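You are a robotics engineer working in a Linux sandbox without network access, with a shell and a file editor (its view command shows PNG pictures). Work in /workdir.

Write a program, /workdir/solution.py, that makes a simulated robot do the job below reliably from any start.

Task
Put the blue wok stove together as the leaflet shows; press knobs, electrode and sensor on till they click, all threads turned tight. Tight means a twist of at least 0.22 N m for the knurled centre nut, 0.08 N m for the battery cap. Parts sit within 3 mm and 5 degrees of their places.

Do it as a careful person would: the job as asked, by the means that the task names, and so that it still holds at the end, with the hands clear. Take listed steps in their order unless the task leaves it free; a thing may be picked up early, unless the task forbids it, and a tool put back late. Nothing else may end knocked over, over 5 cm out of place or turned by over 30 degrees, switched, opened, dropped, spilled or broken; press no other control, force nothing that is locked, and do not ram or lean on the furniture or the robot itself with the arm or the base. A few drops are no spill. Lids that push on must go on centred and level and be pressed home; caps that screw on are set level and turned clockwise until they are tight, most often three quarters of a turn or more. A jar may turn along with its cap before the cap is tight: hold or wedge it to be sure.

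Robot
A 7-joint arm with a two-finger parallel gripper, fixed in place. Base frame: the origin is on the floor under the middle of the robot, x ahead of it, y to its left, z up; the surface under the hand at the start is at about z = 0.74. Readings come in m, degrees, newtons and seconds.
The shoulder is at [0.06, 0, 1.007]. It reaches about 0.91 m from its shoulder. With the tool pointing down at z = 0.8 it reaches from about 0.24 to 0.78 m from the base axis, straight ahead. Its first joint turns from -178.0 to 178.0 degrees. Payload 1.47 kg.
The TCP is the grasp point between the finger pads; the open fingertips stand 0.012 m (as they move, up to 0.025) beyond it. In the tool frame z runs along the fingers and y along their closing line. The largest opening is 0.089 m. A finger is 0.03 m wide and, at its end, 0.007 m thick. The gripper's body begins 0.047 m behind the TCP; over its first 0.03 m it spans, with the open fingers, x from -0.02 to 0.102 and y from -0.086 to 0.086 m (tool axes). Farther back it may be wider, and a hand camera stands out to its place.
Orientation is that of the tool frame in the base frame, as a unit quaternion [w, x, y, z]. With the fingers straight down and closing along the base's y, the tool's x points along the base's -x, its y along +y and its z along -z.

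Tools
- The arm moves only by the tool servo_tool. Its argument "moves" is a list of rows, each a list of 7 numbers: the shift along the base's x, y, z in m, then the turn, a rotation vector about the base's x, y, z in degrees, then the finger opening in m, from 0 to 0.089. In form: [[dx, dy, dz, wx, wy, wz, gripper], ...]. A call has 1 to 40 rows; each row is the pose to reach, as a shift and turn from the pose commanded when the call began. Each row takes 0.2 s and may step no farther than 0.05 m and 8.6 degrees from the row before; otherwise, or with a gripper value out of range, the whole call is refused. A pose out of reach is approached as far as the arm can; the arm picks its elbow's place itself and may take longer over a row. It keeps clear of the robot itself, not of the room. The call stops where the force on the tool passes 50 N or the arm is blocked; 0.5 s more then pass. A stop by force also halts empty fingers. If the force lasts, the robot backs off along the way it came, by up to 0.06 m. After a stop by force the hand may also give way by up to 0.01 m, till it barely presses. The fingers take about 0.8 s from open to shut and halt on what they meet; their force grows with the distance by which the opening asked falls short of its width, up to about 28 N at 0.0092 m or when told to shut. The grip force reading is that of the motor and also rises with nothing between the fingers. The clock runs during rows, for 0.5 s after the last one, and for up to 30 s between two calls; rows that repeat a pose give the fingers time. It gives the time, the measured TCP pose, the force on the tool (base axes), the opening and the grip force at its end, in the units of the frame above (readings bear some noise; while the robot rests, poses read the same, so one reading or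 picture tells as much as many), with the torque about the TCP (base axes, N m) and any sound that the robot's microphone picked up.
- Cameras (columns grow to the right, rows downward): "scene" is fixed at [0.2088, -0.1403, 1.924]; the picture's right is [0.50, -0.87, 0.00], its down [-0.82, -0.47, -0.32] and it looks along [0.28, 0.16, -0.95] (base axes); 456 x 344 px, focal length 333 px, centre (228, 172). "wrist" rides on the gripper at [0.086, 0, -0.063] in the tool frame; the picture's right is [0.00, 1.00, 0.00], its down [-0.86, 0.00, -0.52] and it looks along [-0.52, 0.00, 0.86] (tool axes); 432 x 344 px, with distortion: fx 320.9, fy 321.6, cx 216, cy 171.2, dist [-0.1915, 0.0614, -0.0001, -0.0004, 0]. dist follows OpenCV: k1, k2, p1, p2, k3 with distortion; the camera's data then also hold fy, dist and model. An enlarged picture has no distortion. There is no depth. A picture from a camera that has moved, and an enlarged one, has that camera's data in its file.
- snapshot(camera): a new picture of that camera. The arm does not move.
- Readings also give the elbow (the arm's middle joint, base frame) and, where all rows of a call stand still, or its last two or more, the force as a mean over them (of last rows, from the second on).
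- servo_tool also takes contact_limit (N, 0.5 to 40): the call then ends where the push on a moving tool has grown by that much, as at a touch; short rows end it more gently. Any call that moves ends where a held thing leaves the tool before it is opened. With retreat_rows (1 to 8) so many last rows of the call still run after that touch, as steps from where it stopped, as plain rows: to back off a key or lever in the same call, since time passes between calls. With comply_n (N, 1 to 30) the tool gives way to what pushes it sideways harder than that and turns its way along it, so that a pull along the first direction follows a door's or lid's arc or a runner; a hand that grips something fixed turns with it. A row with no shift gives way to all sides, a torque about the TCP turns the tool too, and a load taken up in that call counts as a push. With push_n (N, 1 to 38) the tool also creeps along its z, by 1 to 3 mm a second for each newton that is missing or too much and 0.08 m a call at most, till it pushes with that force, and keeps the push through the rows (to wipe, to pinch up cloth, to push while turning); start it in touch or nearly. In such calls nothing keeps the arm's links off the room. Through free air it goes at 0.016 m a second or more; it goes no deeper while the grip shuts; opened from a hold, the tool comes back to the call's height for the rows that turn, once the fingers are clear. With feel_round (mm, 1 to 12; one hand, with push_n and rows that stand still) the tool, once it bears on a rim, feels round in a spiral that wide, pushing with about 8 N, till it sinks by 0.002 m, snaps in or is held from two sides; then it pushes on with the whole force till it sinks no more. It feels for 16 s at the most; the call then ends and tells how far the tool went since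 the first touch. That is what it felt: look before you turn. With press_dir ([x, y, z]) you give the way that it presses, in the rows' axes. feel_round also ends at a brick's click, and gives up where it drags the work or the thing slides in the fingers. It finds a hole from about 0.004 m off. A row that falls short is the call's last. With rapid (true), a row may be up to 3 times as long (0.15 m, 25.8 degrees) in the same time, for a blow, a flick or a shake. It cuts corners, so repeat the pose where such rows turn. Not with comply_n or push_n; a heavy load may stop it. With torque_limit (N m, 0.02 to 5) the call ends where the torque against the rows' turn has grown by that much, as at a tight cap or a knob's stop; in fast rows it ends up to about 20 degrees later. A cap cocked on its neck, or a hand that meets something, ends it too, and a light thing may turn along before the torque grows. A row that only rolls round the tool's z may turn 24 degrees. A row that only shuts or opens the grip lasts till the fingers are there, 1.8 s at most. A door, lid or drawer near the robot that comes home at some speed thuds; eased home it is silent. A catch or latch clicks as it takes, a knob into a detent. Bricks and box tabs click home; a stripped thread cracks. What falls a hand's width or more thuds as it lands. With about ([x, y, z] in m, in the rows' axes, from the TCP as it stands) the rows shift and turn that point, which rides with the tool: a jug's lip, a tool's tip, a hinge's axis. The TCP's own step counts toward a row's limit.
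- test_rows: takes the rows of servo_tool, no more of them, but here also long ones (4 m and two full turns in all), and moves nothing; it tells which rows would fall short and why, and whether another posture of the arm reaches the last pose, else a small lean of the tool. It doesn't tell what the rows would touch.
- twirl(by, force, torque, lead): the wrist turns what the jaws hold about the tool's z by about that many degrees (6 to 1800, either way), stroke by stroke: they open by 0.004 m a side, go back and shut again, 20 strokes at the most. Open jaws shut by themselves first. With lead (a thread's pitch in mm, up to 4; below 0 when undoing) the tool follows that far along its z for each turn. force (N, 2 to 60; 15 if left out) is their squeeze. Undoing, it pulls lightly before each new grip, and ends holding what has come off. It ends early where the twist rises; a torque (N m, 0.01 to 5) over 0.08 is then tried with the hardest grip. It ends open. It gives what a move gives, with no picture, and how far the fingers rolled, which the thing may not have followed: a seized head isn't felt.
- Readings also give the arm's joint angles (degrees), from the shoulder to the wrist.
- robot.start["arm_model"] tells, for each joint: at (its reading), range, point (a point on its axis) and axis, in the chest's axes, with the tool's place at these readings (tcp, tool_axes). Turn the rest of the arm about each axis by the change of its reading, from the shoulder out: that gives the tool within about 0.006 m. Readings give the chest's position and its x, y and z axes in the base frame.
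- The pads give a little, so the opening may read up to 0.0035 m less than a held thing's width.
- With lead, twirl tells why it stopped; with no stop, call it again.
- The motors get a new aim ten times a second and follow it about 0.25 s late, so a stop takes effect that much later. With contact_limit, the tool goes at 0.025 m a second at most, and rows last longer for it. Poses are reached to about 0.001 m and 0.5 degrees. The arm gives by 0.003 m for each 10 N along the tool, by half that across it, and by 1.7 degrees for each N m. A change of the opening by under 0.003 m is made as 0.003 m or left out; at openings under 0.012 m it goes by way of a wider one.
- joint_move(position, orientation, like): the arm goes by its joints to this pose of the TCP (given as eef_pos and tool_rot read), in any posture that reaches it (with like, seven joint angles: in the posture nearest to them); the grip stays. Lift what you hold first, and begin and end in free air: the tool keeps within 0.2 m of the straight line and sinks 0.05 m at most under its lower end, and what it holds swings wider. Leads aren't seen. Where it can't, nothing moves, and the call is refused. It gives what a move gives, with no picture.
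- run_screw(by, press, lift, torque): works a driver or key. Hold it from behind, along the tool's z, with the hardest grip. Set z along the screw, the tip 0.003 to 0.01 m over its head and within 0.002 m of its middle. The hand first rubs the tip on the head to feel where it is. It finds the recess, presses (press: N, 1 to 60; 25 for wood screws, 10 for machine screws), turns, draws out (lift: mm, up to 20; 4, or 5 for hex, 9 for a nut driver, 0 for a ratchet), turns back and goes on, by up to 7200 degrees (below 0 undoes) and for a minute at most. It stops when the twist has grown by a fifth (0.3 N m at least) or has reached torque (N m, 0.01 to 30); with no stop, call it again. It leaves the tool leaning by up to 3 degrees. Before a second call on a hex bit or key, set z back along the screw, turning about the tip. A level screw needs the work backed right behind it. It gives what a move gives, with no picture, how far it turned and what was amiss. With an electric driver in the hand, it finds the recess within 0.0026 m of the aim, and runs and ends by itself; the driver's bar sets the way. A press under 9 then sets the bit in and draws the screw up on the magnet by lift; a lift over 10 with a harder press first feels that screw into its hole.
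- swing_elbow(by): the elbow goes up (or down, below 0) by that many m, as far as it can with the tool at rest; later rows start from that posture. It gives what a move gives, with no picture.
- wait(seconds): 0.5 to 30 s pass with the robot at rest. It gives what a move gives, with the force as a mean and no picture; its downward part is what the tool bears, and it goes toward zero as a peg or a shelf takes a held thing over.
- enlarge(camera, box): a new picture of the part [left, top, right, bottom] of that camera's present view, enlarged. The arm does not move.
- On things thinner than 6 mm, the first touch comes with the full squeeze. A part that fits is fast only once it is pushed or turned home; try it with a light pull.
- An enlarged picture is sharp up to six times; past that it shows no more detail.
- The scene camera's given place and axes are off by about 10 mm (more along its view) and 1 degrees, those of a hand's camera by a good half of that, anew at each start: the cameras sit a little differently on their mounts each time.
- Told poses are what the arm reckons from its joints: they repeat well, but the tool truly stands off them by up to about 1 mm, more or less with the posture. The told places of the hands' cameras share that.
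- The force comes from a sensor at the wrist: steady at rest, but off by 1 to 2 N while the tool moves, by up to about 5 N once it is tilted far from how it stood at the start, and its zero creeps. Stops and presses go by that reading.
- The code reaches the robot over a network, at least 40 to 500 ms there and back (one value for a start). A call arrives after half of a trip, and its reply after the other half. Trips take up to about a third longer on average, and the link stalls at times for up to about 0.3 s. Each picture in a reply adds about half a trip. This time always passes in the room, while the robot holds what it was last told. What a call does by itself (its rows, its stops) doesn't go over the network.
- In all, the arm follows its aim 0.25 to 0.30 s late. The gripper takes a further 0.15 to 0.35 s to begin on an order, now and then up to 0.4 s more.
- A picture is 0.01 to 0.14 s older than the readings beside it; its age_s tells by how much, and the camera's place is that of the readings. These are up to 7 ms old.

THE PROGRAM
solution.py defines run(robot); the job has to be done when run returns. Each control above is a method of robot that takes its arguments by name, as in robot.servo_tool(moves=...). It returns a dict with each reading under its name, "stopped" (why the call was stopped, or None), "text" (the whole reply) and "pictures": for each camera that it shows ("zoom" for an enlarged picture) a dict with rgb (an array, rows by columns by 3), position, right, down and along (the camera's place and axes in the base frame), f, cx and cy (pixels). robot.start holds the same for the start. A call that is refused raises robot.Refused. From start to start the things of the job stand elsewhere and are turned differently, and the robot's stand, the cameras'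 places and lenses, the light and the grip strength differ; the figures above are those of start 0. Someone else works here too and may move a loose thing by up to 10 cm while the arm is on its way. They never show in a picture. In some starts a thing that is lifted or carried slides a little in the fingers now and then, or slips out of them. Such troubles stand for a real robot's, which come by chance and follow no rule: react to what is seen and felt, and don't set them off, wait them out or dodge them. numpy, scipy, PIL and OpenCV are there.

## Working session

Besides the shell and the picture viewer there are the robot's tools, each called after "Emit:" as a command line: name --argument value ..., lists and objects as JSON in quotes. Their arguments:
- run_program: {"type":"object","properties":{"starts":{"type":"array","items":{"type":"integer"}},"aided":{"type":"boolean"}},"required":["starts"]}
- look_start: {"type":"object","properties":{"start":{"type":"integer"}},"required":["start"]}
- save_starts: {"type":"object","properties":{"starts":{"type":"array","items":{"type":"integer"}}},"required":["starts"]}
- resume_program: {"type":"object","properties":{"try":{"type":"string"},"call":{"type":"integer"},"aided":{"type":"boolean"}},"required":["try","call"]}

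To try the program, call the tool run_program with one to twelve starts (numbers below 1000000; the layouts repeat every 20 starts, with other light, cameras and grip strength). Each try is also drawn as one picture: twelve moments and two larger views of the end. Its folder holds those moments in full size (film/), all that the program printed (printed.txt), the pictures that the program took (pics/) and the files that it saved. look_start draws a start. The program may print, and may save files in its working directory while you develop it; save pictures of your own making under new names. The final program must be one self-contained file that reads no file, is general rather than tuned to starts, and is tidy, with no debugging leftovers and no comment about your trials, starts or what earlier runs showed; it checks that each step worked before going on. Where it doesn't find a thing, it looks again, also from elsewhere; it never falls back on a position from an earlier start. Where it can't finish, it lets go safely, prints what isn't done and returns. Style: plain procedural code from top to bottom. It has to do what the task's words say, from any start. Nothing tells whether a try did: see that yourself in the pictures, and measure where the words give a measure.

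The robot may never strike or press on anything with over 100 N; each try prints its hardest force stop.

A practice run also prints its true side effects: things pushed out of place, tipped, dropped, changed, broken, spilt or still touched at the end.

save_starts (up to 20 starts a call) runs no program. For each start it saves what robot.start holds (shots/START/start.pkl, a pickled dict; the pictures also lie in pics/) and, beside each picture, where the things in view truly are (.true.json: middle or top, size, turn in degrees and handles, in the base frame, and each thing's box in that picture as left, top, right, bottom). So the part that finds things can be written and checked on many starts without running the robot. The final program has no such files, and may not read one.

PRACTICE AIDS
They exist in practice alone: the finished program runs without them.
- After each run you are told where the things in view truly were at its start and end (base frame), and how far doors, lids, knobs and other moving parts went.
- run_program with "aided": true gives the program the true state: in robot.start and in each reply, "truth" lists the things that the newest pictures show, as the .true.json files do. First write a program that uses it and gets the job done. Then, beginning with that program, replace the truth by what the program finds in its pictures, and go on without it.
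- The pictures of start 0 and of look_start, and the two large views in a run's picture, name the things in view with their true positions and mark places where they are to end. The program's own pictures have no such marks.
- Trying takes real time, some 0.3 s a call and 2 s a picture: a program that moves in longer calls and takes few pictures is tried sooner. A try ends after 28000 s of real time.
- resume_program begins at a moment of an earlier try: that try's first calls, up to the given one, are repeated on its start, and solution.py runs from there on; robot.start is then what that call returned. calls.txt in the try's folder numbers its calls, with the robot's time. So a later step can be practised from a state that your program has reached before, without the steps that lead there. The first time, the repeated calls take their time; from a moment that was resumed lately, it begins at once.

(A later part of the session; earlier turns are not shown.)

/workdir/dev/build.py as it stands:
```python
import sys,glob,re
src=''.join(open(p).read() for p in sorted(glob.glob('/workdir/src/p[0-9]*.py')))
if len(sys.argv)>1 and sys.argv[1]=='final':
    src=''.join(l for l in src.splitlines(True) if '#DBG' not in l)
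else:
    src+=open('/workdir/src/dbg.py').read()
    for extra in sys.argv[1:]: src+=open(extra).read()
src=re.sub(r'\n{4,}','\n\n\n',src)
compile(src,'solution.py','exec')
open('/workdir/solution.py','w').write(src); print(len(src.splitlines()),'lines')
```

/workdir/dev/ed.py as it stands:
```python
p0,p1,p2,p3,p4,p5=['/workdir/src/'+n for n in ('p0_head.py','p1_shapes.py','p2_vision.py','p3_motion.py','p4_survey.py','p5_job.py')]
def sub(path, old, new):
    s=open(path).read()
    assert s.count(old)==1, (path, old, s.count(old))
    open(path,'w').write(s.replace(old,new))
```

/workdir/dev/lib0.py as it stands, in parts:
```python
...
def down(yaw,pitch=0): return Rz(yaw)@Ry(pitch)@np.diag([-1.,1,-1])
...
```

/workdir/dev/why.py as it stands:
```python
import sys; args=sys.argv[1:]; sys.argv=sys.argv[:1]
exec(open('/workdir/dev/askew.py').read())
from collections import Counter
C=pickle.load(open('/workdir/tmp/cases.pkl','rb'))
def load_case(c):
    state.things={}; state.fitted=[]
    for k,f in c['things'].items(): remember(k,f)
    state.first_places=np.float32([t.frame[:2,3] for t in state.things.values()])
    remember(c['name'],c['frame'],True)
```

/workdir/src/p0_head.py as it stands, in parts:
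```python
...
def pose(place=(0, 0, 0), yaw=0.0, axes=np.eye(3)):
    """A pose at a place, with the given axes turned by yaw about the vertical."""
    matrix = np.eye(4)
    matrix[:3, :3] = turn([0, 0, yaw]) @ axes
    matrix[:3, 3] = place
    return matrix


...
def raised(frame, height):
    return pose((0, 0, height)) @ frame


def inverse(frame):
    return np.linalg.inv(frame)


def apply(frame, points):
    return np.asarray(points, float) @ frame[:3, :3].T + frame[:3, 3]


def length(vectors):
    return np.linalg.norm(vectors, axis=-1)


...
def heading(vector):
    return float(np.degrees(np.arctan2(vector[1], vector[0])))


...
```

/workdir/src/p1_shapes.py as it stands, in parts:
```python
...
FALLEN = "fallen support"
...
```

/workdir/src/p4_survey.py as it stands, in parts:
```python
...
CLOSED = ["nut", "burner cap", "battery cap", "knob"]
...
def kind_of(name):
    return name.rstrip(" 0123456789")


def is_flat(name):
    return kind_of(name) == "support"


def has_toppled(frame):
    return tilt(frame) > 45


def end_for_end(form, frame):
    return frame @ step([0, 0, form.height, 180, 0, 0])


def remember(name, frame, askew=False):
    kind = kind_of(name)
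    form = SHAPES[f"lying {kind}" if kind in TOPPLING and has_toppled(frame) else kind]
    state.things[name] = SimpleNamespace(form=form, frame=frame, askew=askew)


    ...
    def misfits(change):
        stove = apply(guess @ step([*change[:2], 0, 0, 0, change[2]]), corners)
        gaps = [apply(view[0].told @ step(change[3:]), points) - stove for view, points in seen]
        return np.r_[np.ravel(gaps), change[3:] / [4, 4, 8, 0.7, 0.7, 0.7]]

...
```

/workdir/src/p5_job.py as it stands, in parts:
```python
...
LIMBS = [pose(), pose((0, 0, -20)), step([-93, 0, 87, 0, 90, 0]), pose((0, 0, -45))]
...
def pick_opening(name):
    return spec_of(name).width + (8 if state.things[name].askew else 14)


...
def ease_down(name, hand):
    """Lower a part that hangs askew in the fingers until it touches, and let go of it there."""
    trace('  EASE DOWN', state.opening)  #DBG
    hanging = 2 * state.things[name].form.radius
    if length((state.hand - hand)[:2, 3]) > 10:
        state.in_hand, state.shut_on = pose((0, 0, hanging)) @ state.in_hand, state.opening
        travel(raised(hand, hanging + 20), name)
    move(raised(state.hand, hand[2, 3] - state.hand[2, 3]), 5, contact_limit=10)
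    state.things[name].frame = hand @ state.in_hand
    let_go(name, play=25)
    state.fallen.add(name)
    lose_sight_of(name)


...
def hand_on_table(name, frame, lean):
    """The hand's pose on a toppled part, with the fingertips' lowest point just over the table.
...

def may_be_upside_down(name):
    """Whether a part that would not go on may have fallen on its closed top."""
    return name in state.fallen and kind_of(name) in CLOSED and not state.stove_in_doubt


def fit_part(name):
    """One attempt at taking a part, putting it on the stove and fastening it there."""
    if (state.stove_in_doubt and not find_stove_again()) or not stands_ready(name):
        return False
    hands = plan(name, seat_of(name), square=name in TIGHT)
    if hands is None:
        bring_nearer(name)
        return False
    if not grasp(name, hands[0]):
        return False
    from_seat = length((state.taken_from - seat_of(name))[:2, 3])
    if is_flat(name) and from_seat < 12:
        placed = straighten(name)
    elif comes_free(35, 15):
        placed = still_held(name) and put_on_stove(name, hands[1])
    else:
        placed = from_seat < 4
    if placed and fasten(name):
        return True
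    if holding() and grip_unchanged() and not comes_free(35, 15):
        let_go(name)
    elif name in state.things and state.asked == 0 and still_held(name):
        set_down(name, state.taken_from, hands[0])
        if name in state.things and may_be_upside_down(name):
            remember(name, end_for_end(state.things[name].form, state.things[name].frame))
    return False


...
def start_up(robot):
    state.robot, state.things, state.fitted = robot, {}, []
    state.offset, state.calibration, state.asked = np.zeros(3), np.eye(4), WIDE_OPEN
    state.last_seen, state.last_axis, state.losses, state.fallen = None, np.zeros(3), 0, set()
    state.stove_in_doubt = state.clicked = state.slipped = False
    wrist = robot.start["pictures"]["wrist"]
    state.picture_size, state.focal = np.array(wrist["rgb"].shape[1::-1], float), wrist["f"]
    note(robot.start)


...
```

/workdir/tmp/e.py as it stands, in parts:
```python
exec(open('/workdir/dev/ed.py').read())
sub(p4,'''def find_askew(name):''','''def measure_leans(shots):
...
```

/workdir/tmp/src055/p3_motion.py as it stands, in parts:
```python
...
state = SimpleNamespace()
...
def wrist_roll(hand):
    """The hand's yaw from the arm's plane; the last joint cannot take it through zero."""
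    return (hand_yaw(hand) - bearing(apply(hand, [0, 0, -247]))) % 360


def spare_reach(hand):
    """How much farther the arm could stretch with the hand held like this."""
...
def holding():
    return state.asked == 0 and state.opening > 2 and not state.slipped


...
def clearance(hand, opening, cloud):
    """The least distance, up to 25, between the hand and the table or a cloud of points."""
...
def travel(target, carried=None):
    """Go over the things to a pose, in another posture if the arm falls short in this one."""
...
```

```bash
cd /workdir && cat runs/060_start*/trace.txt | grep -c "^DROP"; grep -h "^RESULT" runs/060_start*/trace.txt | awk '{print $(NF-2)}' | sort | uniq -c; grep "^RESULT.*False" runs/060_start*/trace.txt; cat runs/060_start*/trace.txt | grep -cE "EASE DOWN|Traceback"; for a in "22 support.3" "25 battery" "31 battery.cap"; do set -- $a; echo "## $a"; awk -v p="^DROP $2 [0-9]" '$0~p{f=1} f' runs/060_start$1/trace.txt | grep -E "^==|DROP|RESULT|WAY OUT|STAND UP|LOST|ASKEW|NOT FOUND|NUDGE|EASE|Trace|MOVED|SEARCH|NOT ARR|blocked" | sed 's/array//g' | cut -c1-200 | head -32; done
```

```text
41
     12 False
     38 True
runs/060_start22/trace.txt:RESULT small ring False 196 s
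runs/060_start22/trace.txt:RESULT support 3 False 114 s
runs/060_start22/trace.txt:RESULT support 3 False 154 s
runs/060_start22/trace.txt:RESULT support 3 False 165 s
runs/060_start25/trace.txt:RESULT battery False 120 s
runs/060_start25/trace.txt:RESULT battery False 131 s
runs/060_start25/trace.txt:RESULT battery False 95 s
runs/060_start31/trace.txt:RESULT battery False 174 s
runs/060_start31/trace.txt:RESULT battery cap False 226 s
runs/060_start31/trace.txt:RESULT battery cap False 266 s
runs/060_start31/trace.txt:RESULT battery cap False 183 s
runs/060_start34/trace.txt:RESULT burner cap False 333 s
1
## 22 support.3
DROP support 3 11 hand [ 265. -714.  288.] 0.0
  LOST support 3 [ 273.66 -722.79  926.62] [(([ 564., -378.,   91.]), 'tilt', 0), (([ 460., -466.,   91.]), 'tilt', 0), (([ 309., -818.,    3.]), 'tilt', 90), (([ 242., -755.,   63.]), 'tilt', 0)]
  STAND UP None 8
  WAY OUT fallen support 0 inf False
  LOST support 3 [ 301.11 -763.79  743.  ] [(([ 564., -378.,   91.]), 'tilt', 0), (([ 460., -466.,   91.]), 'tilt', 0), (([ 309., -818.,    3.]), 'tilt', 90), (([ 242., -755.,   63.]), 'tilt', 0)]
  ASKEW support 3 7 (([ 308.2 , -817.45,  743.08]), 90) 0.65 [0.65, 0.64, 0.64]
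SEARCH support 3 | pics 189 217 | last [273.6587770991911, -722.791786780238, 926.621716292191] | true ([309.0, -818.0, 743.0], 90) | found (90, 1.0)
  WAY OUT support 3 0 inf False
  WAY OUT fallen support 0 inf False
  NUDGE support 3 0 []
  LOST support 3 [ 301.55 -763.85  743.36] [(([ 564., -378.,   91.]), 'tilt', 0), (([ 460., -466.,   91.]), 'tilt', 0), (([ 309., -818.,    3.]), 'tilt', 90), (([ 242., -755.,   63.]), 'tilt', 0)]
  STAND UP None 8
  WAY OUT fallen support 0 inf False
  NUDGE support 3 0 []
RESULT support 3 False 114 s
== support 4 1382.7
== support 3 1462.0
  LOST support 3 [ 301.14 -763.92  743.  ] [(([ 564., -378.,   91.]), 'tilt', 0), (([ 460., -466.,   91.]), 'tilt', 0), (([ 309., -818.,    3.]), 'tilt', 90), (([ 371., -362.,   91.]), 'tilt', 0)]
  STAND UP None 8
  WAY OUT fallen support 0 inf False
  LOST support 3 [ 300.85 -763.56  743.  ] [(([ 564., -378.,   91.]), 'tilt', 0), (([ 460., -466.,   91.]), 'tilt', 0), (([ 309., -818.,    3.]), 'tilt', 90), (([ 371., -362.,   91.]), 'tilt', 0)]
  ASKEW support 3 7 (([ 308.51, -817.56,  742.86]), 91) 0.64 [0.64, 0.64, 0.63]
SEARCH support 3 | pics 246 274 | last [301.1396115579174, -763.9176531737044, 743.0] | true ([309.0, -818.0, 743.0], 90) | found (91, 0.7)
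  WAY OUT support 3 0 inf False
  WAY OUT fallen support 0 inf False
  NUDGE support 3 0 []
  LOST support 3 [ 301.8  -763.97  743.45] [(([ 564., -378.,   91.]), 'tilt', 0), (([ 460., -466.,   91.]), 'tilt', 0), (([ 309., -818.,    3.]), 'tilt', 90), (([ 371., -362.,   91.]), 'tilt', 0)]
  STAND UP None 8
  WAY OUT fallen support 0 inf False
  NUDGE support 3 0 []
  LOST support 3 [ 301.09 -763.74  743.  ] [(([ 564., -378.,   91.]), 'tilt', 0), (([ 460., -466.,   91.]), 'tilt', 0), (([ 309., -818.,    3.]), 'tilt', 90), (([ 371., -362.,   91.]), 'tilt', 0)]
  ASKEW support 3 7 (([ 308.34, -817.62,  742.77]), 90) 0.64 [0.64, 0.64, 0.64]
## 25 battery
DROP battery 10 hand [ 766. -302.  229.] 0.0
  LOST battery [ 773.85 -301.77  905.73] [(([ 800., -315.,    7.]), 'tilt', 90)]
  STAND UP None 1
  WAY OUT battery 0 inf False
  LOST battery [ 777.28 -304.98  747.  ] [(([ 800., -315.,    7.]), 'tilt', 90)]
  ASKEW battery 7 False 0.2 [0.11, 0.09, 0.07, 0.07, 0.06, 0.06]
SEARCH battery | pics 172 200 | last [773.8452888634692, -301.7725110701828, 905.7295935959597] | true ([800.0, -315.0, 747.0], 90) | found None
  STAND UP None 1
  WAY OUT battery 0 inf False
  NUDGE battery 0 []
  LOST battery [ 777.38 -305.14  747.  ] [(([ 800., -315.,    7.]), 'tilt', 90)]
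  LOST battery [ 801.31 -314.82  740.  ] [(([ 800., -315.,    7.]), 'tilt', 90)]
RESULT battery False 120 s
== battery 1296.2
  LOST battery [ 801.41 -314.77  740.  ] [(([ 800., -315.,    7.]), 'tilt', 90)]
  LOST battery [ 801.47 -314.93  740.  ] [(([ 800., -315.,    7.]), 'tilt', 90)]
  ASKEW battery 7 False 0.2 [0.13, 0.08, 0.06, 0.06, 0.02, 0.02]
SEARCH battery | pics 239 267 | last [801.4069499328216, -314.77073558666865, 740.0] | true ([800.0, -315.0, 747.0], 90) | found None
  STAND UP None 1
  WAY OUT battery 0 inf False
  NUDGE battery 0 []
  LOST battery [ 777.51 -305.01  747.  ] [(([ 800., -315.,    7.]), 'tilt', 90)]
  LOST battery [ 801.32 -314.67  740.  ] [(([ 800., -315.,    7.]), 'tilt', 90)]
RESULT battery False 131 s
== battery 1427.0
  STAND UP None -1
  WAY OUT battery 0 inf False
  LOST battery [ 777.51 -304.83  747.  ] [(([ 800., -315.,    7.]), 'tilt', 90)]
  STAND UP None 3
  WAY OUT battery 0 inf False
  LOST battery [ 777.3  -305.52  747.  ] [(([ 800., -315.,    7.]), 'tilt', 90)]
  ASKEW battery 7 False 0.2 [0.15, 0.13, 0.12, 0.11, 0.07, 0.06]
## 31 battery.cap
DROP battery cap 9 hand [ 176. -494.  188.] 0.0
  LOST battery cap [ 175.87 -493.92  888.1 ] [(([ 176., -498.,   17.]), 'tilt', 0)]
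  WAY OUT battery cap 1299 20.1 ([513.0, -58.0, 763.0], 90, 45, 45, [-7.0, 0.0, 20.0])
   NOT ARRIVED [-293.7   -56.52   66.61   32.91   35.52   77.39] [98.9, -61.0, -90.3, 82.9, 118.7, -94.6, -175.1]
   NOT ARRIVED [-296.31  -56.84   58.19   32.83   35.7    76.94] [99.1, -60.5, -89.6, 82.7, 119.2, -95.4, -175.1]
  EASE DOWN 29.3
   NOT ARRIVED [-284.09  -57.2    65.91   32.4    35.28   77.19] [99.3, -58.7, -90.3, 82.6, 120.5, -95.0, -175.3]
   NOT ARRIVED [-284.07  -57.47   59.67   32.18   35.39   76.66] [99.4, -58.4, -89.7, 82.8, 120.8, -95.4, -175.2]
  LOST battery cap [509.32 -78.87 741.87] [(([ 424., -288.,  119.]), 'tilt', 88)]
  STAND UP (90, ([526.77, -77.79]), 42, 11.9) 48
  LOST battery cap [  24.72 -786.23  754.8 ] [(([ 424., -288.,  119.]), 'tilt', 88)]
RESULT battery cap False 226 s
== battery cap 1615.5
  STAND UP (90, ([526.96, -31.13]), 15, 6.5) -85
  LOST battery cap [ 229.52 -202.56  754.8 ] [(([ 424., -288.,  119.]), 'tilt', 88)]
  STAND UP (90, ([526.92, -46.69]), 15, 6.5) -89
  LOST battery cap [ 242.28 -189.61  754.8 ] [(([ 424., -288.,  119.]), 'tilt', 88)]
  ASKEW battery cap 4 False 0.2 [0.13, 0.11, 0.07, 0.05, 0.05, 0.04]
SEARCH battery cap | pics 313 329 | last [229.52300562398094, -202.5574569840401, 754.7999999999998] | true ([424.0, -288.0, 859.0], 88) | found None
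  NOT FOUND battery cap
  ASKEW battery cap 4 False 0.2 [0.13, 0.11, 0.09, 0.07, 0.05, 0.04]
SEARCH battery cap | pics 361 377 | last [229.52300562398094, -202.5574569840401, 754.7999999999998] | true ([424.0, -288.0, 859.0], 88) | found None
  STAND UP (90, ([526.92, -46.69]), 15, 6.5) -93
   NOT ARRIVED [-2.29  0.28 -0.16 -0.14  0.11 -0.35] [-9.1, -33.8, -55.3, 167.4, -20.2, 39.0, -87.5]
  LOST battery cap [ 255.09 -176.91  754.8 ] [(([ 424., -288.,  119.]), 'tilt', 88)]
RESULT battery cap False 266 s
== battery cap 1881.8
  STAND UP (90, ([526.77, -77.79]), 42, 11.9) 48
  LOST battery cap [  24.86 -786.76  754.8 ] [(([ 424., -288.,  119.]), 'tilt', 88)]
  STAND UP (90, ([526.85, -62.25]), 42, 11.9) 48
  LOST battery cap [  23.1 -784.8  754.8] [(([ 424., -288.,  119.]), 'tilt', 88)]
  ASKEW battery cap 7 False 0.2 [0.19, 0.13, 0.12, 0.1, 0.05, 0.04]
```

```bash
cd /workdir && awk '/^== battery 1/{f=1} f' runs/060_start31/trace.txt | grep -v "travel at" | sed 's/array//g' | cut -c1-165 | awk '/EASE DOWN/{print; exit} {print}' | grep -vE "toppled|found" | tail -48; grep -n "ease_down" runs/060_start31/replies.txt | head -1 | cut -d: -f1 | { read n; sed -n "$((n-11)),$((n+3))p" runs/060_start31/replies.txt | cut -c1-150; }
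```

```text
RESULT battery False 174 s
== battery 1293.0
  STAND UP (0, ([510., -30.]), 45, 11.9) -174
  hover [ 0.    0.56 -0.  ] 0.6 TRUE [-1.25 -0.18 -0.04] tilt 90 z [-2, 17]
  down [ 0.69 -0.09  0.87 -0.02 -0.08  0.16] [ 1.4 -2.4  0.2]
  shut 13.9 [ 1.4 -2.5  0.3]
  held [0.   0.36] 0.53
  LOST battery [510.  -30.  743.5] [(([511., -30.,  25.]), 'tilt', 0)]
  plan battery [-7.0, 0.0, 0.0, 179.0, 182.0, 25.0, 4.2] 9.3
  hover [-0.18 -0.63  0.  ] 0.85 TRUE [-0.45  0.02  0.25] tilt 0 z [0, 50]
  down [ 0.04  0.19  0.23  0.37 -0.13 -0.2 ] [0.  0.3 0. ]
  shut 13.9 [0.1 0.4 0. ]
  held [-0.25  0.25] 0.77
  stove [-0.    0.01 -0.01] 0.66 3.1
  slide [ 0.03 -0.1  -0.03  0.14 -0.17 -0.02] 0.61 0.62 TRUE [-0.36 -0.07  0.63] tilt 1 z [95, 145]
  lowered [0. 0. 0.] [0.6  0.19] 0.1 [ 0.4 -0.2  0.8]
  stove [-0.15 -0.13  0.01] 0.62 2.92
  ended [-0.04  0.53 -0.  ] 0.5 0.57 TRUE [-0.39 -1.02  0.25] tilt 0 z [40, 90]
RESULT battery True 97 s
== battery cap 1390.0
  plan battery cap [0.0, 0.0, 0.0, 182.0, 232.0, 25.0, 10.5] 4.6
  hover [-0.25 -0.15  0.  ] 0.55 TRUE [-0.13 -1.08  0.  ] tilt 0 z [0, 34]
  down [-0.29 -0.01 -0.42  0.16  0.02  0.3 ] [ 0.4 -0.4  0.7]
  shut 28.3 [ 0.1 -0.1  0.2]
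  held [ 0.2  -0.15] 0.53
DROP battery cap 9 hand [ 176. -494.  188.] 0.0
   INTERRUPTED [-106.56  204.41  -36.86   -0.12    0.12   75.08] 0.0
  LOST battery cap [ 175.87 -493.92  888.1 ] [(([ 176., -498.,   17.]), 'tilt', 0)]
  plan battery cap [0.0, 0.0, 0.0, 182.0, 232.0, 25.0, 10.5] 4.6
  hover [-0.01  0.07  0.  ] 0.53 TRUE [-0.18 -1.34  0.  ] tilt 0 z [0, 34]
  down [ 0.19 -0.1   0.09  0.07  0.09  0.05] [ 0.5 -0.6  0.3]
  shut 28.8 [ 0.3 -0.2  0. ]
  held [-0.26  1.44] 0.5
  stove [ 0.11 -0.2  -0.01] 0.71 2.79
  slide [ 0.02  0.05 -0.05 -0.43 -0.14 -0.  ] 0.36 0.36 TRUE [ 1.86 -1.28  1.79] tilt 1 z [114, 148]
  lowered [0. 0. 0.] [0.08 0.15] 2.9 [-0.1 -0.1  1.5]
  slide [ 0.08  0.02 -0.09 -0.23 -0.12  0.01] 0.33 0.33 TRUE [ 1.62 -0.9   1.52] tilt 0 z [95, 129]
  lowered [0. 0. 0.] [0.26 0.74] 2.1 [ 0.2 -0.4  0.2]
  started -2.1 110 [-1.8 -0.7  0. ] None
  started 0.0 110 [-0.1 -1.6  4.9] None
  started 0.0 110 [ 0.4 -0.3  3.4] None
  slide [ 0.03  0.08  0.13 -0.18  0.19  0.  ] 0.5 0.5 TRUE [-0.   -2.16  0.91] tilt 0 z [30, 64]
  WAY OUT battery cap 1299 20.1 ([513.0, -58.0, 763.0], 90, 45, 45, [-7.0, 0.0, 20.0])
  down [-0.82  0.06 -0.08  0.04 -0.18  0.11] [-1.5  2.2  1.1]
  shut 29.3 [-1.6  1.7  0.9]
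   NOT ARRIVED [-293.7   -56.52   66.61   32.91   35.52   77.39] [98.9, -61.0, -90.3, 82.9, 118.7, -94.6, -175.1]
   NOT ARRIVED [-296.31  -56.84   58.19   32.83   35.7    76.94] [99.1, -60.5, -89.6, 82.7, 119.2, -95.4, -175.1]
  EASE DOWN 29.3
1530.2 set_opening<let_go<set_down [ 176.3 -498.6   38.3] -256 [0.3, -0.5, 0.7] [0.1, 0.03, 0.03] 38.9 
1532.1 let_go<set_down [ 176.5 -498.7   83.8] -256 [0.3, -0.4, 0.5] [0.09, 0.02, 0.01] 38.9 
1543.0 travel<take_hold<grasp [ 176.3 -457.7   59.6] 90 [-1.5, 1.7, 0.8] [-0.06, -0.18, 0.16] 38.9 
1545.9 take_hold<grasp [ 176.2 -485.7   31.2] 90 [-1.5, 2.2, 1.1] [-0.06, -0.19, 0.17] 38.9 
1547.6 set_opening<take_hold<grasp [ 176.2 -486.5   31.6] 90 [-1.6, 1.7, 0.9] [-0.05, -0.19, 0.18] 29.3 
1549.9 comes_free<transfer [ 176.7 -486.5   43.6] -270 [-1.7, 1.7, 0.5] [-0.08, -0.2, 0.19] 29.3 
1552.6 transfer<free_from_askew [ 176.1 -457.6   71.7] 90 [-1.4, 1.7, 0.6] [-0.07, -0.17, 0.16] 29.3 
1555.5 travel<carry<set_down [ 175.9 -457.4  221.1] -270 [-1.9, 1.6, 0.5] [-0.08, -0.22, 0.21] 29.3 
1559.6 travel<carry<set_down [ 412.7 -301.6  221.7] -182 [0.1, -0.2, 0.7] [0.05, 0.01, 0.01] 29.3 
1560.7 rise_clear<travel<carry [ 412.3 -299.7  229.7] -183 [0.1, -0.6, 0.6] [0.11, 0.01, 0.01] 29.3 
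1562.1 travel<carry<set_down [ 413.1 -297.5  229.5] -182 [0.2, -0.5, 0.4] [0.09, 0.02, 0.01] 29.3 
1563.3 travel<ease_down<set_down [ 412.2 -295.6  236. ] -182 [-0.1, -0.5, 0.4] [0.1, -0.03, 0.02] 29.3 
1564.4 travel<ease_down<set_down [ 413.3 -294.3  237. ] -182 [0.1, -0.5, 0.5] [0.11, 0.0, 0.02] 29.3 
1565.5 rise_clear<travel<ease_down [ 412.8 -293.6  241.6] -182 [-0.1, -0.7, 0.2] [0.13, -0.02, 0.01] 29.3 
1567.0 travel<ease_down<set_down [ 413.8 -289.9  241.4] -181 [-0.2, -0.4, 0.4] [0.09, -0.04, 0.01] 29.3 
```

```bash
cd /workdir && python3 - <<'E'
exec(open('/workdir/dev/ed.py').read())
sub(p5,'''    """Lower a part that hangs askew in the fingers until it touches, and let go of it there."""
''','''    """Lower a part that hangs askew in the fingers until it touches, and let go of it there.

    If the hand cannot get to the place for that, the part goes back to where it was taken from.
    """
''')
sub(p5,'''    hanging = 2 * state.things[name].form.radius
    if length((state.hand - hand)[:2, 3]) > 10:
        state.in_hand, state.shut_on = pose((0, 0, hanging)) @ state.in_hand, state.opening
        travel(raised(hand, hanging + 20), name)
''','''    hanging, taken_at = 2 * state.things[name].form.radius, state.taken_from @ inverse(state.in_hand)
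    if length((state.hand - hand)[:2, 3]) > 10:
        state.in_hand, state.shut_on = pose((0, 0, hanging)) @ state.in_hand, state.opening
        if not travel(raised(hand, hanging + 20), name) and holding():
            hand = taken_at
            travel(raised(hand, hanging + 20), name)
''')
sub(p5,'''def may_be_upside_down(name):
    """Whether a part that would not go on may have fallen on its closed top."""
    return name in state.fallen and kind_of(name) in CLOSED and not state.stove_in_doubt
''','''def note_misfit(name):
    """A part that has fallen, and then twice will not go on, is taken to be upside down."""
    state.misfits.append(name)
    if name in state.fallen and kind_of(name) in CLOSED and state.misfits.count(name) % 2 == 0:
        remember(name, end_for_end(state.things[name].form, state.things[name].frame))
''')
sub(p5,'''        if name in state.things and may_be_upside_down(name):
            remember(name, end_for_end(state.things[name].form, state.things[name].frame))
''','''        if name in state.things and not state.stove_in_doubt:
            note_misfit(name)
''')
sub(p5,'''    state.robot, state.things, state.fitted = robot, {}, []
''','''    state.robot, state.things, state.fitted, state.misfits = robot, {}, [], []
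''')
E
python3 dev/build.py >/dev/null; cat > tmp/t9.py <<'E'
exec(open('/workdir/dev/why.py').read())
def load(run, name):
    last=None
    with open(f'/workdir/runs/{run}/pictures.pkl','rb') as f:
        while True:
            try: p=pickle.load(f)
            except EOFError: break
            T=p['things']
            if name in T and has_toppled(T[name]): last=T
    state.things={}; state.fitted=[]; state.losses=0; state.truth=None; state.last_seen=None
    for k,f in last.items(): remember(k,f)
    state.first_places=np.float32([t.frame[:2,3] for t in state.things.values()])
for run,name in (('060_start25','battery'),('060_start22','support 3')):
    load(run,name); t=state.things[name]
    if is_flat(name): state.things[FALLEN]=state.things.pop(name); name=FALLEN
    print(name,t.frame[:3,3],{k:(np.round(v.frame[:2,3]).tolist(),round(heading(v.frame[:3,0]))) for k,v in state.things.items() if k in ('leaflet','rack','holder','stove')})
    for limb in LIMBS[:None if name==FALLEN else 1]:
      for lean in (0,15,-15,30,-30,42,-42,54,-54):
        h=hand_on_table(name,t.frame@limb,lean or 1)
        out=[]
        for roll in (0,180):
            g=h@pose(yaw=roll)
            gaps={k:round(clearance(g,pick_opening(name),apply(v.frame,v.form.hull)),1) for k,v in state.things.items() if k!=name}
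            k=min(gaps,key=gaps.get)
            out.append((round(wrist_roll(g)),round(spare_reach(g)),round(spare_reach(raised(g,45))),k,gaps[k]))
        print(lean,out)
E
python3 tmp/t9.py 2>&1 | cut -c1-200
```

```text
battery [ 776.98 -305.42  747.  ] {'stove': ([510.0, 31.0], 0), 'leaflet': ([746.0, -37.0], -4), 'rack': ([555.0, -411.0], -8), 'holder': ([400.0, -314.0], 90)}
0 [(2, -86, -88, 'leaflet', 1.6), (182, -86, -88, 'leaflet', 1.6)]
15 [(2, -155, -157, 'leaflet', 7.2), (182, -155, -157, 'leaflet', 7.2)]
-15 [(3, -45, -45, 'leaflet', 1.2), (183, -45, -45, 'leaflet', 1.2)]
30 [(2, -229, -231, 'stove', 13.5), (182, -229, -231, 'stove', 13.5)]
-30 [(3, 12, 15, 'leaflet', 0.0), (183, 12, 15, 'leaflet', 0.0)]
42 [(2, -286, -287, 'stove', 13.3), (182, -286, -287, 'stove', 13.3)]
-42 [(3, 45, 51, 'leaflet', 0.0), (183, 45, 51, 'leaflet', 0.0)]
54 [(2, -339, -339, 'stove', 13.0), (182, -339, -339, 'stove', -171.1)]
-54 [(3, 62, 72, 'stove', -171.1), (183, 62, 72, 'leaflet', 0.0)]
fallen support [ 301.68 -764.22  742.95] {'stove': ([466.0, -370.0], -49), 'leaflet': ([673.0, -463.0], -42), 'rack': ([292.0, -729.0], -46), 'holder': ([179.0, -420.0], 46)}
0 [(7, -131, -133, 'stove', 16.7), (187, -131, -133, 'stove', 16.7)]
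15 [(7, -199, -202, 'stove', 16.5), (187, -199, -202, 'stove', 16.5)]
-15 [(8, -90, -91, 'stove', 16.5), (188, -90, -91, 'stove', 16.5)]
30 [(6, -274, -275, 'stove', 16.0), (186, -274, -275, 'stove', 16.0)]
-30 [(8, -34, -31, 'rack', 0.0), (188, -34, -31, 'stove', 16.0)]
42 [(6, -330, -331, 'stove', 15.5), (186, -330, -331, 'stove', 15.5)]
-42 [(9, -1, 5, 'rack', 0.0), (189, -1, 5, 'stove', 15.5)]
54 [(6, -383, -382, 'stove', 14.7), (186, -383, -382, 'stove', -171.0)]
-54 [(9, 17, 27, 'stove', -171.0), (189, 17, 27, 'rack', 0.0)]
0 [(7, -111, -113, 'rack', 10.3), (187, -111, -113, 'rack', 10.3)]
15 [(7, -180, -182, 'rack', 11.5), (187, -180, -182, 'rack', 11.5)]
-15 [(8, -71, -71, 'stove', 16.5), (188, -71, -71, 'stove', 16.5)]
30 [(6, -254, -256, 'rack', 15.8), (186, -254, -256, 'rack', 15.8)]
-30 [(9, -14, -11, 'rack', 6.6), (189, -14, -11, 'stove', 16.0)]
42 [(6, -311, -311, 'stove', 15.5), (186, -311, -311, 'stove', 15.5)]
-42 [(9, 19, 24, 'rack', 0.0), (189, 19, 24, 'stove', 15.5)]
54 [(6, -363, -363, 'stove', 14.7), (186, -363, -363, 'stove', -171.0)]
-54 [(10, 37, 46, 'stove', -171.0), (190, 37, 46, 'rack', 3.3)]
0 [(99, -168, -170, 'stove', 16.7), (279, -168, -170, 'stove', 16.7)]
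15 [(95, -160, -161, 'stove', 16.5), (275, -160, -161, 'stove', 16.5)]
-15 [(102, -177, -178, 'stove', 16.5), (282, -177, -178, 'stove', 16.5)]
30 [(91, -157, -157, 'stove', 16.0), (271, -157, -157, 'stove', 16.0)]
-30 [(106, -194, -195, 'stove', 16.0), (286, -194, -195, 'stove', 16.0)]
42 [(88, -159, -157, 'stove', 15.5), (268, -159, -157, 'stove', 15.5)]
-42 [(109, -211, -210, 'stove', 15.5), (289, -211, -210, 'stove', 15.5)]
54 [(85, -165, -161, 'stove', 14.7), (265, -165, -161, 'stove', -171.0)]
-54 [(111, -229, -226, 'stove', -171.0), (291, -229, -226, 'stove', 14.7)]
0 [(8, -86, -88, 'rack', 0.0), (188, -86, -88, 'rack', 0.0)]
15 [(7, -155, -157, 'rack', 0.0), (187, -155, -157, 'rack', 0.0)]
-15 [(8, -46, -46, 'rack', 13.8), (188, -46, -46, 'rack', 13.8)]
30 [(7, -229, -231, 'rack', 0.7), (187, -229, -231, 'rack', 0.7)]
-30 [(9, 11, 13, 'rack', 9.7), (189, 11, 13, 'rack', 9.7)]
42 [(6, -286, -287, 'rack', 4.6), (186, -286, -287, 'rack', 4.6)]
-42 [(10, 43, 49, 'rack', 0.0), (190, 43, 49, 'rack', 2.9)]
54 [(6, -338, -338, 'rack', 8.6), (186, -338, -338, 'stove', -171.0)]
-54 [(10, 61, 71, 'stove', -171.0), (190, 61, 71, 'rack', 1.1)]
```

```bash
cd /workdir && python3 dev/build.py final && python3 dev/lint.py 100; wc -l solution.py; grep -nE "DBG|trace|keep\(|truth|pickle|open\(" solution.py | head; diff <(cat tmp/solution_run055.py) solution.py | head -300
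```

```text
2405 lines
undefined set()
state never read set() never set set()
1929 101 hanging, taken_at = 2 * state.things[name].form.radius, state.taken_fr
2405 solution.py
10c10
< from scipy.ndimage import gaussian_filter
---
> from scipy.ndimage import gaussian_filter, median_filter
310c310,311
<             "collar": BRIGHT, "nut": BRASS, "knob": RED}
---
>             "collar": BRIGHT, "nut": BRASS, "knob": RED, "burner cap": BLACK,
>             "small ring": BRASS, "large ring": BRASS}
1040c1041
< FOUND_LYING = {"collar": 0.25, "nut": 0.25, "knob": 0.25, "support": 0.5}
---
> FOUND_LYING = {"collar": 0.25, "nut": 0.25, "knob": 0.25, "burner cap": 0.32, "support": 0.5}
1046a1048,1051
> # The parts that look much the same from either end, but only fit with the right end up.
> HOLED = ["small ring", "large ring"]
> CLOSED = ["nut", "burner cap", "battery cap", "knob"]
> 
1214c1219,1222
<     """See whether pictures show a part on its side better than standing."""
---
>     """See whether pictures show a part on its side better than standing.
> 
>     One whose ends look alike is taken to point the way it did when it was last known.
>     """
1226a1235,1236
>             if kind_of(name) in HOLED + CLOSED and frame[:3, 2] @ state.last_axis < -0.7:
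>                 frame = end_for_end(form, frame)
1231a1242,1250
> def shows_holes(name):
>     """Whether a standing flame ring has its holes uppermost."""
>     thing, shot = state.things[name], look_at(name, 4)
>     radii = np.arange(length(thing.form.hull[:, :2]).min() + 2, thing.form.radius - 2, 0.5)
>     points = apply(thing.frame, [circle(radius, thing.form.height, 720)[0] for radius in radii])
>     light = sample(shot.soft, project(shot, points)).sum(-1)
>     return np.mean(light < 0.85 * median_filter(light, (1, 41), mode="wrap")) > 0.02
> 
> 
1380a1400,1403
>             thing = state.things[name]
>             stands = not has_toppled(thing.frame)
>             if name in HOLED and name in state.fallen and stands and not shows_holes(name):
>                 remember(name, end_for_end(thing.form, thing.frame))
1629c1652
<     place = state.things.pop(name).frame[:3, 3]
---
>     state.last_axis, place = state.things.pop(name).frame[:3, 2:].T
1902,1903c1925,1929
<     """Lower a part that hangs askew in the fingers until it touches, and let go of it there."""
<     hanging = 2 * state.things[name].form.radius
---
>     """Lower a part that hangs askew in the fingers until it touches, and let go of it there.
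> 
>     If the hand cannot get to the place for that, the part goes back to where it was taken from.
>     """
>     hanging, taken_at = 2 * state.things[name].form.radius, state.taken_from @ inverse(state.in_hand)
1906c1932,1934
<         travel(raised(hand, hanging + 20), name)
---
>         if not travel(raised(hand, hanging + 20), name) and holding():
>             hand = taken_at
>             travel(raised(hand, hanging + 20), name)
1909a1938
>     state.fallen.add(name)
2008c2037,2040
<     """A cost for reaching in to a pose along the fingers and out again; infinite if barred."""
---
>     """A cost for reaching in to a pose along the fingers and out again; infinite if barred.
> 
>     Fingers that point back at the robot may bend the wrist to its limit.
>     """
2016c2048,2049
<     return 12 / gap + roll / 120 + (180 - tilt(hand)) / 15 + 8 * abs(hand[2, 1])
---
>     inwards = max(0, -hand[:3, 2] @ towards(bearing(hand[:3, 3])))
>     return 12 / gap + roll / 120 + (180 - tilt(hand)) / 15 + 8 * abs(hand[2, 1]) + 4 * inwards
2062c2095
<     lies_flat = not thing.askew and tilt(thing.frame) < 135
---
>     lies_flat = not (thing.askew or spec_of(name).wall) and tilt(thing.frame) < 135
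2281,2283c2314,2318
< def may_be_upside_down(name):
<     """Whether a part that would not go on may have fallen on its closed top."""
<     return name in state.fallen and kind_of(name) in (*TIGHT, "knob") and not state.stove_in_doubt
---
> def note_misfit(name):
>     """A part that has fallen, and then twice will not go on, is taken to be upside down."""
>     state.misfits.append(name)
>     if name in state.fallen and kind_of(name) in CLOSED and state.misfits.count(name) % 2 == 0:
>         remember(name, end_for_end(state.things[name].form, state.things[name].frame))
2309,2310c2344,2345
<         if name in state.things and may_be_upside_down(name):
<             remember(name, end_for_end(state.things[name].form, state.things[name].frame))
---
>         if name in state.things and not state.stove_in_doubt:
>             note_misfit(name)
2350c2385
<     state.robot, state.things, state.fitted = robot, {}, []
---
>     state.robot, state.things, state.fitted, state.misfits = robot, {}, [], []
2352c2387
<     state.last_seen, state.losses, state.fallen = None, 0, set()
---
>     state.last_seen, state.last_axis, state.losses, state.fallen = None, np.zeros(3), 0, set()
```

```bash
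cd /workdir && sed -n 1920,1945p solution.py; grep -n "taken_from" solution.py; grep -n "hanging, taken_at" src/*.py
```

```text
        let_go(name)
        remember(name, seat)


def ease_down(name, hand):
    """Lower a part that hangs askew in the fingers until it touches, and let go of it there.

    If the hand cannot get to the place for that, the part goes back to where it was taken from.
    """
    hanging, taken_at = 2 * state.things[name].form.radius, state.taken_from @ inverse(state.in_hand)
    if length((state.hand - hand)[:2, 3]) > 10:
        state.in_hand, state.shut_on = pose((0, 0, hanging)) @ state.in_hand, state.opening
        if not travel(raised(hand, hanging + 20), name) and holding():
            hand = taken_at
            travel(raised(hand, hanging + 20), name)
    move(raised(state.hand, hand[2, 3] - state.hand[2, 3]), 5, contact_limit=10)
    state.things[name].frame = hand @ state.in_hand
    let_go(name, play=25)
    state.fallen.add(name)
    lose_sight_of(name)


def transfer(name, seat, pick, put):
    """Take a part with the hand at one pose, and set it down at a seat with the hand at another."""
    if not grasp(name, pick):
        return
1755:    state.taken_from, state.losses, state.seen_in_hand = thing.frame, 0, None
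1929:    hanging, taken_at = 2 * state.things[name].form.radius, state.taken_from @ inverse(state.in_hand)
2331:    from_seat = length((state.taken_from - seat_of(name))[:2, 3])
2343:        set_down(name, state.taken_from, hands[0])
src/p5_job.py:475:    hanging, taken_at = 2 * state.things[name].form.radius, state.taken_from @ inverse(state.in_hand)
```

```bash
cd /workdir && sed -n 2270,2405p solution.py
```

```text
        fast = press_knob(name)
        move(raised(state.hand, 25), 10)
        set_opening(60)
    if fast and (name in SOCKETS or kind_of(name) == "knob"):
        state.things[name].frame = seat_of(name)
        return True
    return sits_right(name) and fast


def has_landed_on_seat(name):
    """Whether a part that went missing over its seat has come down on it."""
    seat = seat_of(name)
    if state.last_seen is not None and length(state.last_seen[:2] - seat[:2, 3]) < 30:
        remember(name, seat)
        if not inspect_from_behind(name, seat):
            del state.things[name]
    return name in state.things


def find_again(name):
    """Search for a part; one that keeps getting lost may not be lying the way it seems to."""
    state.asked = WIDE_OPEN
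    rise_clear()
    searches = [locate, has_landed_on_seat, find_askew]
    if state.losses and state.losses % 2 == 0:
        searches.reverse()
    return any(search(name) for search in searches)


def stands_ready(name):
    """Whether a part stands where it is known to; if not, a step is taken towards that."""
    if name in state.things and state.things[name].askew:
        lose_sight_of(name)
    if name not in state.things and not find_again(name):
        return False
    thing = state.things[name]
    if not (thing.askew or has_toppled(thing.frame)):
        return True
    has_way = recover_support(name) if is_flat(name) else recover_round_part(name)
    if not has_way and state.losses > 1:
        nudge(name)
    return False


def note_misfit(name):
    """A part that has fallen, and then twice will not go on, is taken to be upside down."""
    state.misfits.append(name)
    if name in state.fallen and kind_of(name) in CLOSED and state.misfits.count(name) % 2 == 0:
        remember(name, end_for_end(state.things[name].form, state.things[name].frame))


def fit_part(name):
    """One attempt at taking a part, putting it on the stove and fastening it there."""
    if (state.stove_in_doubt and not find_stove_again()) or not stands_ready(name):
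        return False
    hands = plan(name, seat_of(name), square=name in TIGHT)
    if hands is None:
        bring_nearer(name)
        return False
    if not grasp(name, hands[0]):
        return False
    from_seat = length((state.taken_from - seat_of(name))[:2, 3])
    if is_flat(name) and from_seat < 12:
        placed = straighten(name)
    elif comes_free(35, 15):
        placed = still_held(name) and put_on_stove(name, hands[1])
    else:
        placed = from_seat < 4
    if placed and fasten(name):
        return True
    if holding() and grip_unchanged() and not comes_free(35, 15):
        let_go(name)
    elif name in state.things and state.asked == 0 and still_held(name):
        set_down(name, state.taken_from, hands[0])
        if name in state.things and not state.stove_in_doubt:
            note_misfit(name)
    return False


def assemble():
    """Fit the parts in the leaflet's order, as far as that succeeds.

    Parts of one kind take turns, as one of them may be in the way of another.
    """
    for kind in dict.fromkeys(map(kind_of, PLACES)):
        for name in names_of(kind) * ROUNDS:
            state.losses = 0
            if name not in state.fitted and any(fit_part(name) for _ in range(ATTEMPTS)):
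                state.fitted.append(name)
        if not set(names_of(kind)) <= set(state.fitted):
            return


def take_last_look():
    """Look down on the stove, and strike off the parts that should show there but do not."""
    middle = apply(state.things["stove"].frame, [-50, 0, 50])
    state.asked = WIDE_OPEN
    if travel(within_reach(viewpoint(middle, 420, bearing(middle) + 180, 31.2))):
        shots = [ready(picture) for picture in quarter_pictures()]
        for name in [name for name in state.fitted if name not in COVERED]:
            form, seat = state.things[name].form, seat_of(name)
            _, score = settle(form, seat, shots, neighbours(name, seat), 2, 1)
            if score < 0.1:
                state.fitted.remove(name)


def withdraw():
    """Put down whatever is still held, and take the hand clear."""
    if holding():
        move(raised(state.hand, TABLE + 25 - state.hand[2, 3]), 5, contact_limit=8)
        set_opening(state.opening + 8)
    rise_clear()


def start_up(robot):
    state.robot, state.things, state.fitted, state.misfits = robot, {}, [], []
    state.offset, state.calibration, state.asked = np.zeros(3), np.eye(4), WIDE_OPEN
    state.last_seen, state.last_axis, state.losses, state.fallen = None, np.zeros(3), 0, set()
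    state.stove_in_doubt = state.clicked = state.slipped = False
    wrist = robot.start["pictures"]["wrist"]
    state.picture_size, state.focal = np.array(wrist["rgb"].shape[1::-1], float), wrist["f"]
    note(robot.start)


def run(robot):
    start_up(robot)
    try:
        if look_over_table():
            assemble()
    except robot.Refused as refusal:
        print("The robot refused a call:", refusal)
    withdraw()
    if state.fitted:
        take_last_look()
    undone = [name for name in PLACES if name not in state.fitted]
    print("Not done: " + ", ".join(undone) if undone else "The stove is put together.")
```

```bash
cd /workdir && python3 - <<'E'
exec(open('/workdir/dev/ed.py').read())
sub(p5, """    hanging, taken_at = 2 * state.things[name].form.radius, state.taken_from @ inverse(state.in_hand)
""", """    hanging = 2 * state.things[name].form.radius
    taken_at = state.taken_from @ inverse(state.in_hand)
""")
E
python3 dev/build.py final && python3 dev/lint.py 100; python3 -m py_compile solution.py && echo ok; grep -nE "DBG|trace|truth|pickle|open\(" solution.py | head; cp solution.py tmp/solution_run061.py; rm -rf tmp/src061; cp -r src tmp/src061; md5sum solution.py
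```

```text
2406 lines
undefined set()
state never read set() never set set()
ok
1e74c3e466955047889cd9ae8cb742f9  solution.py
```

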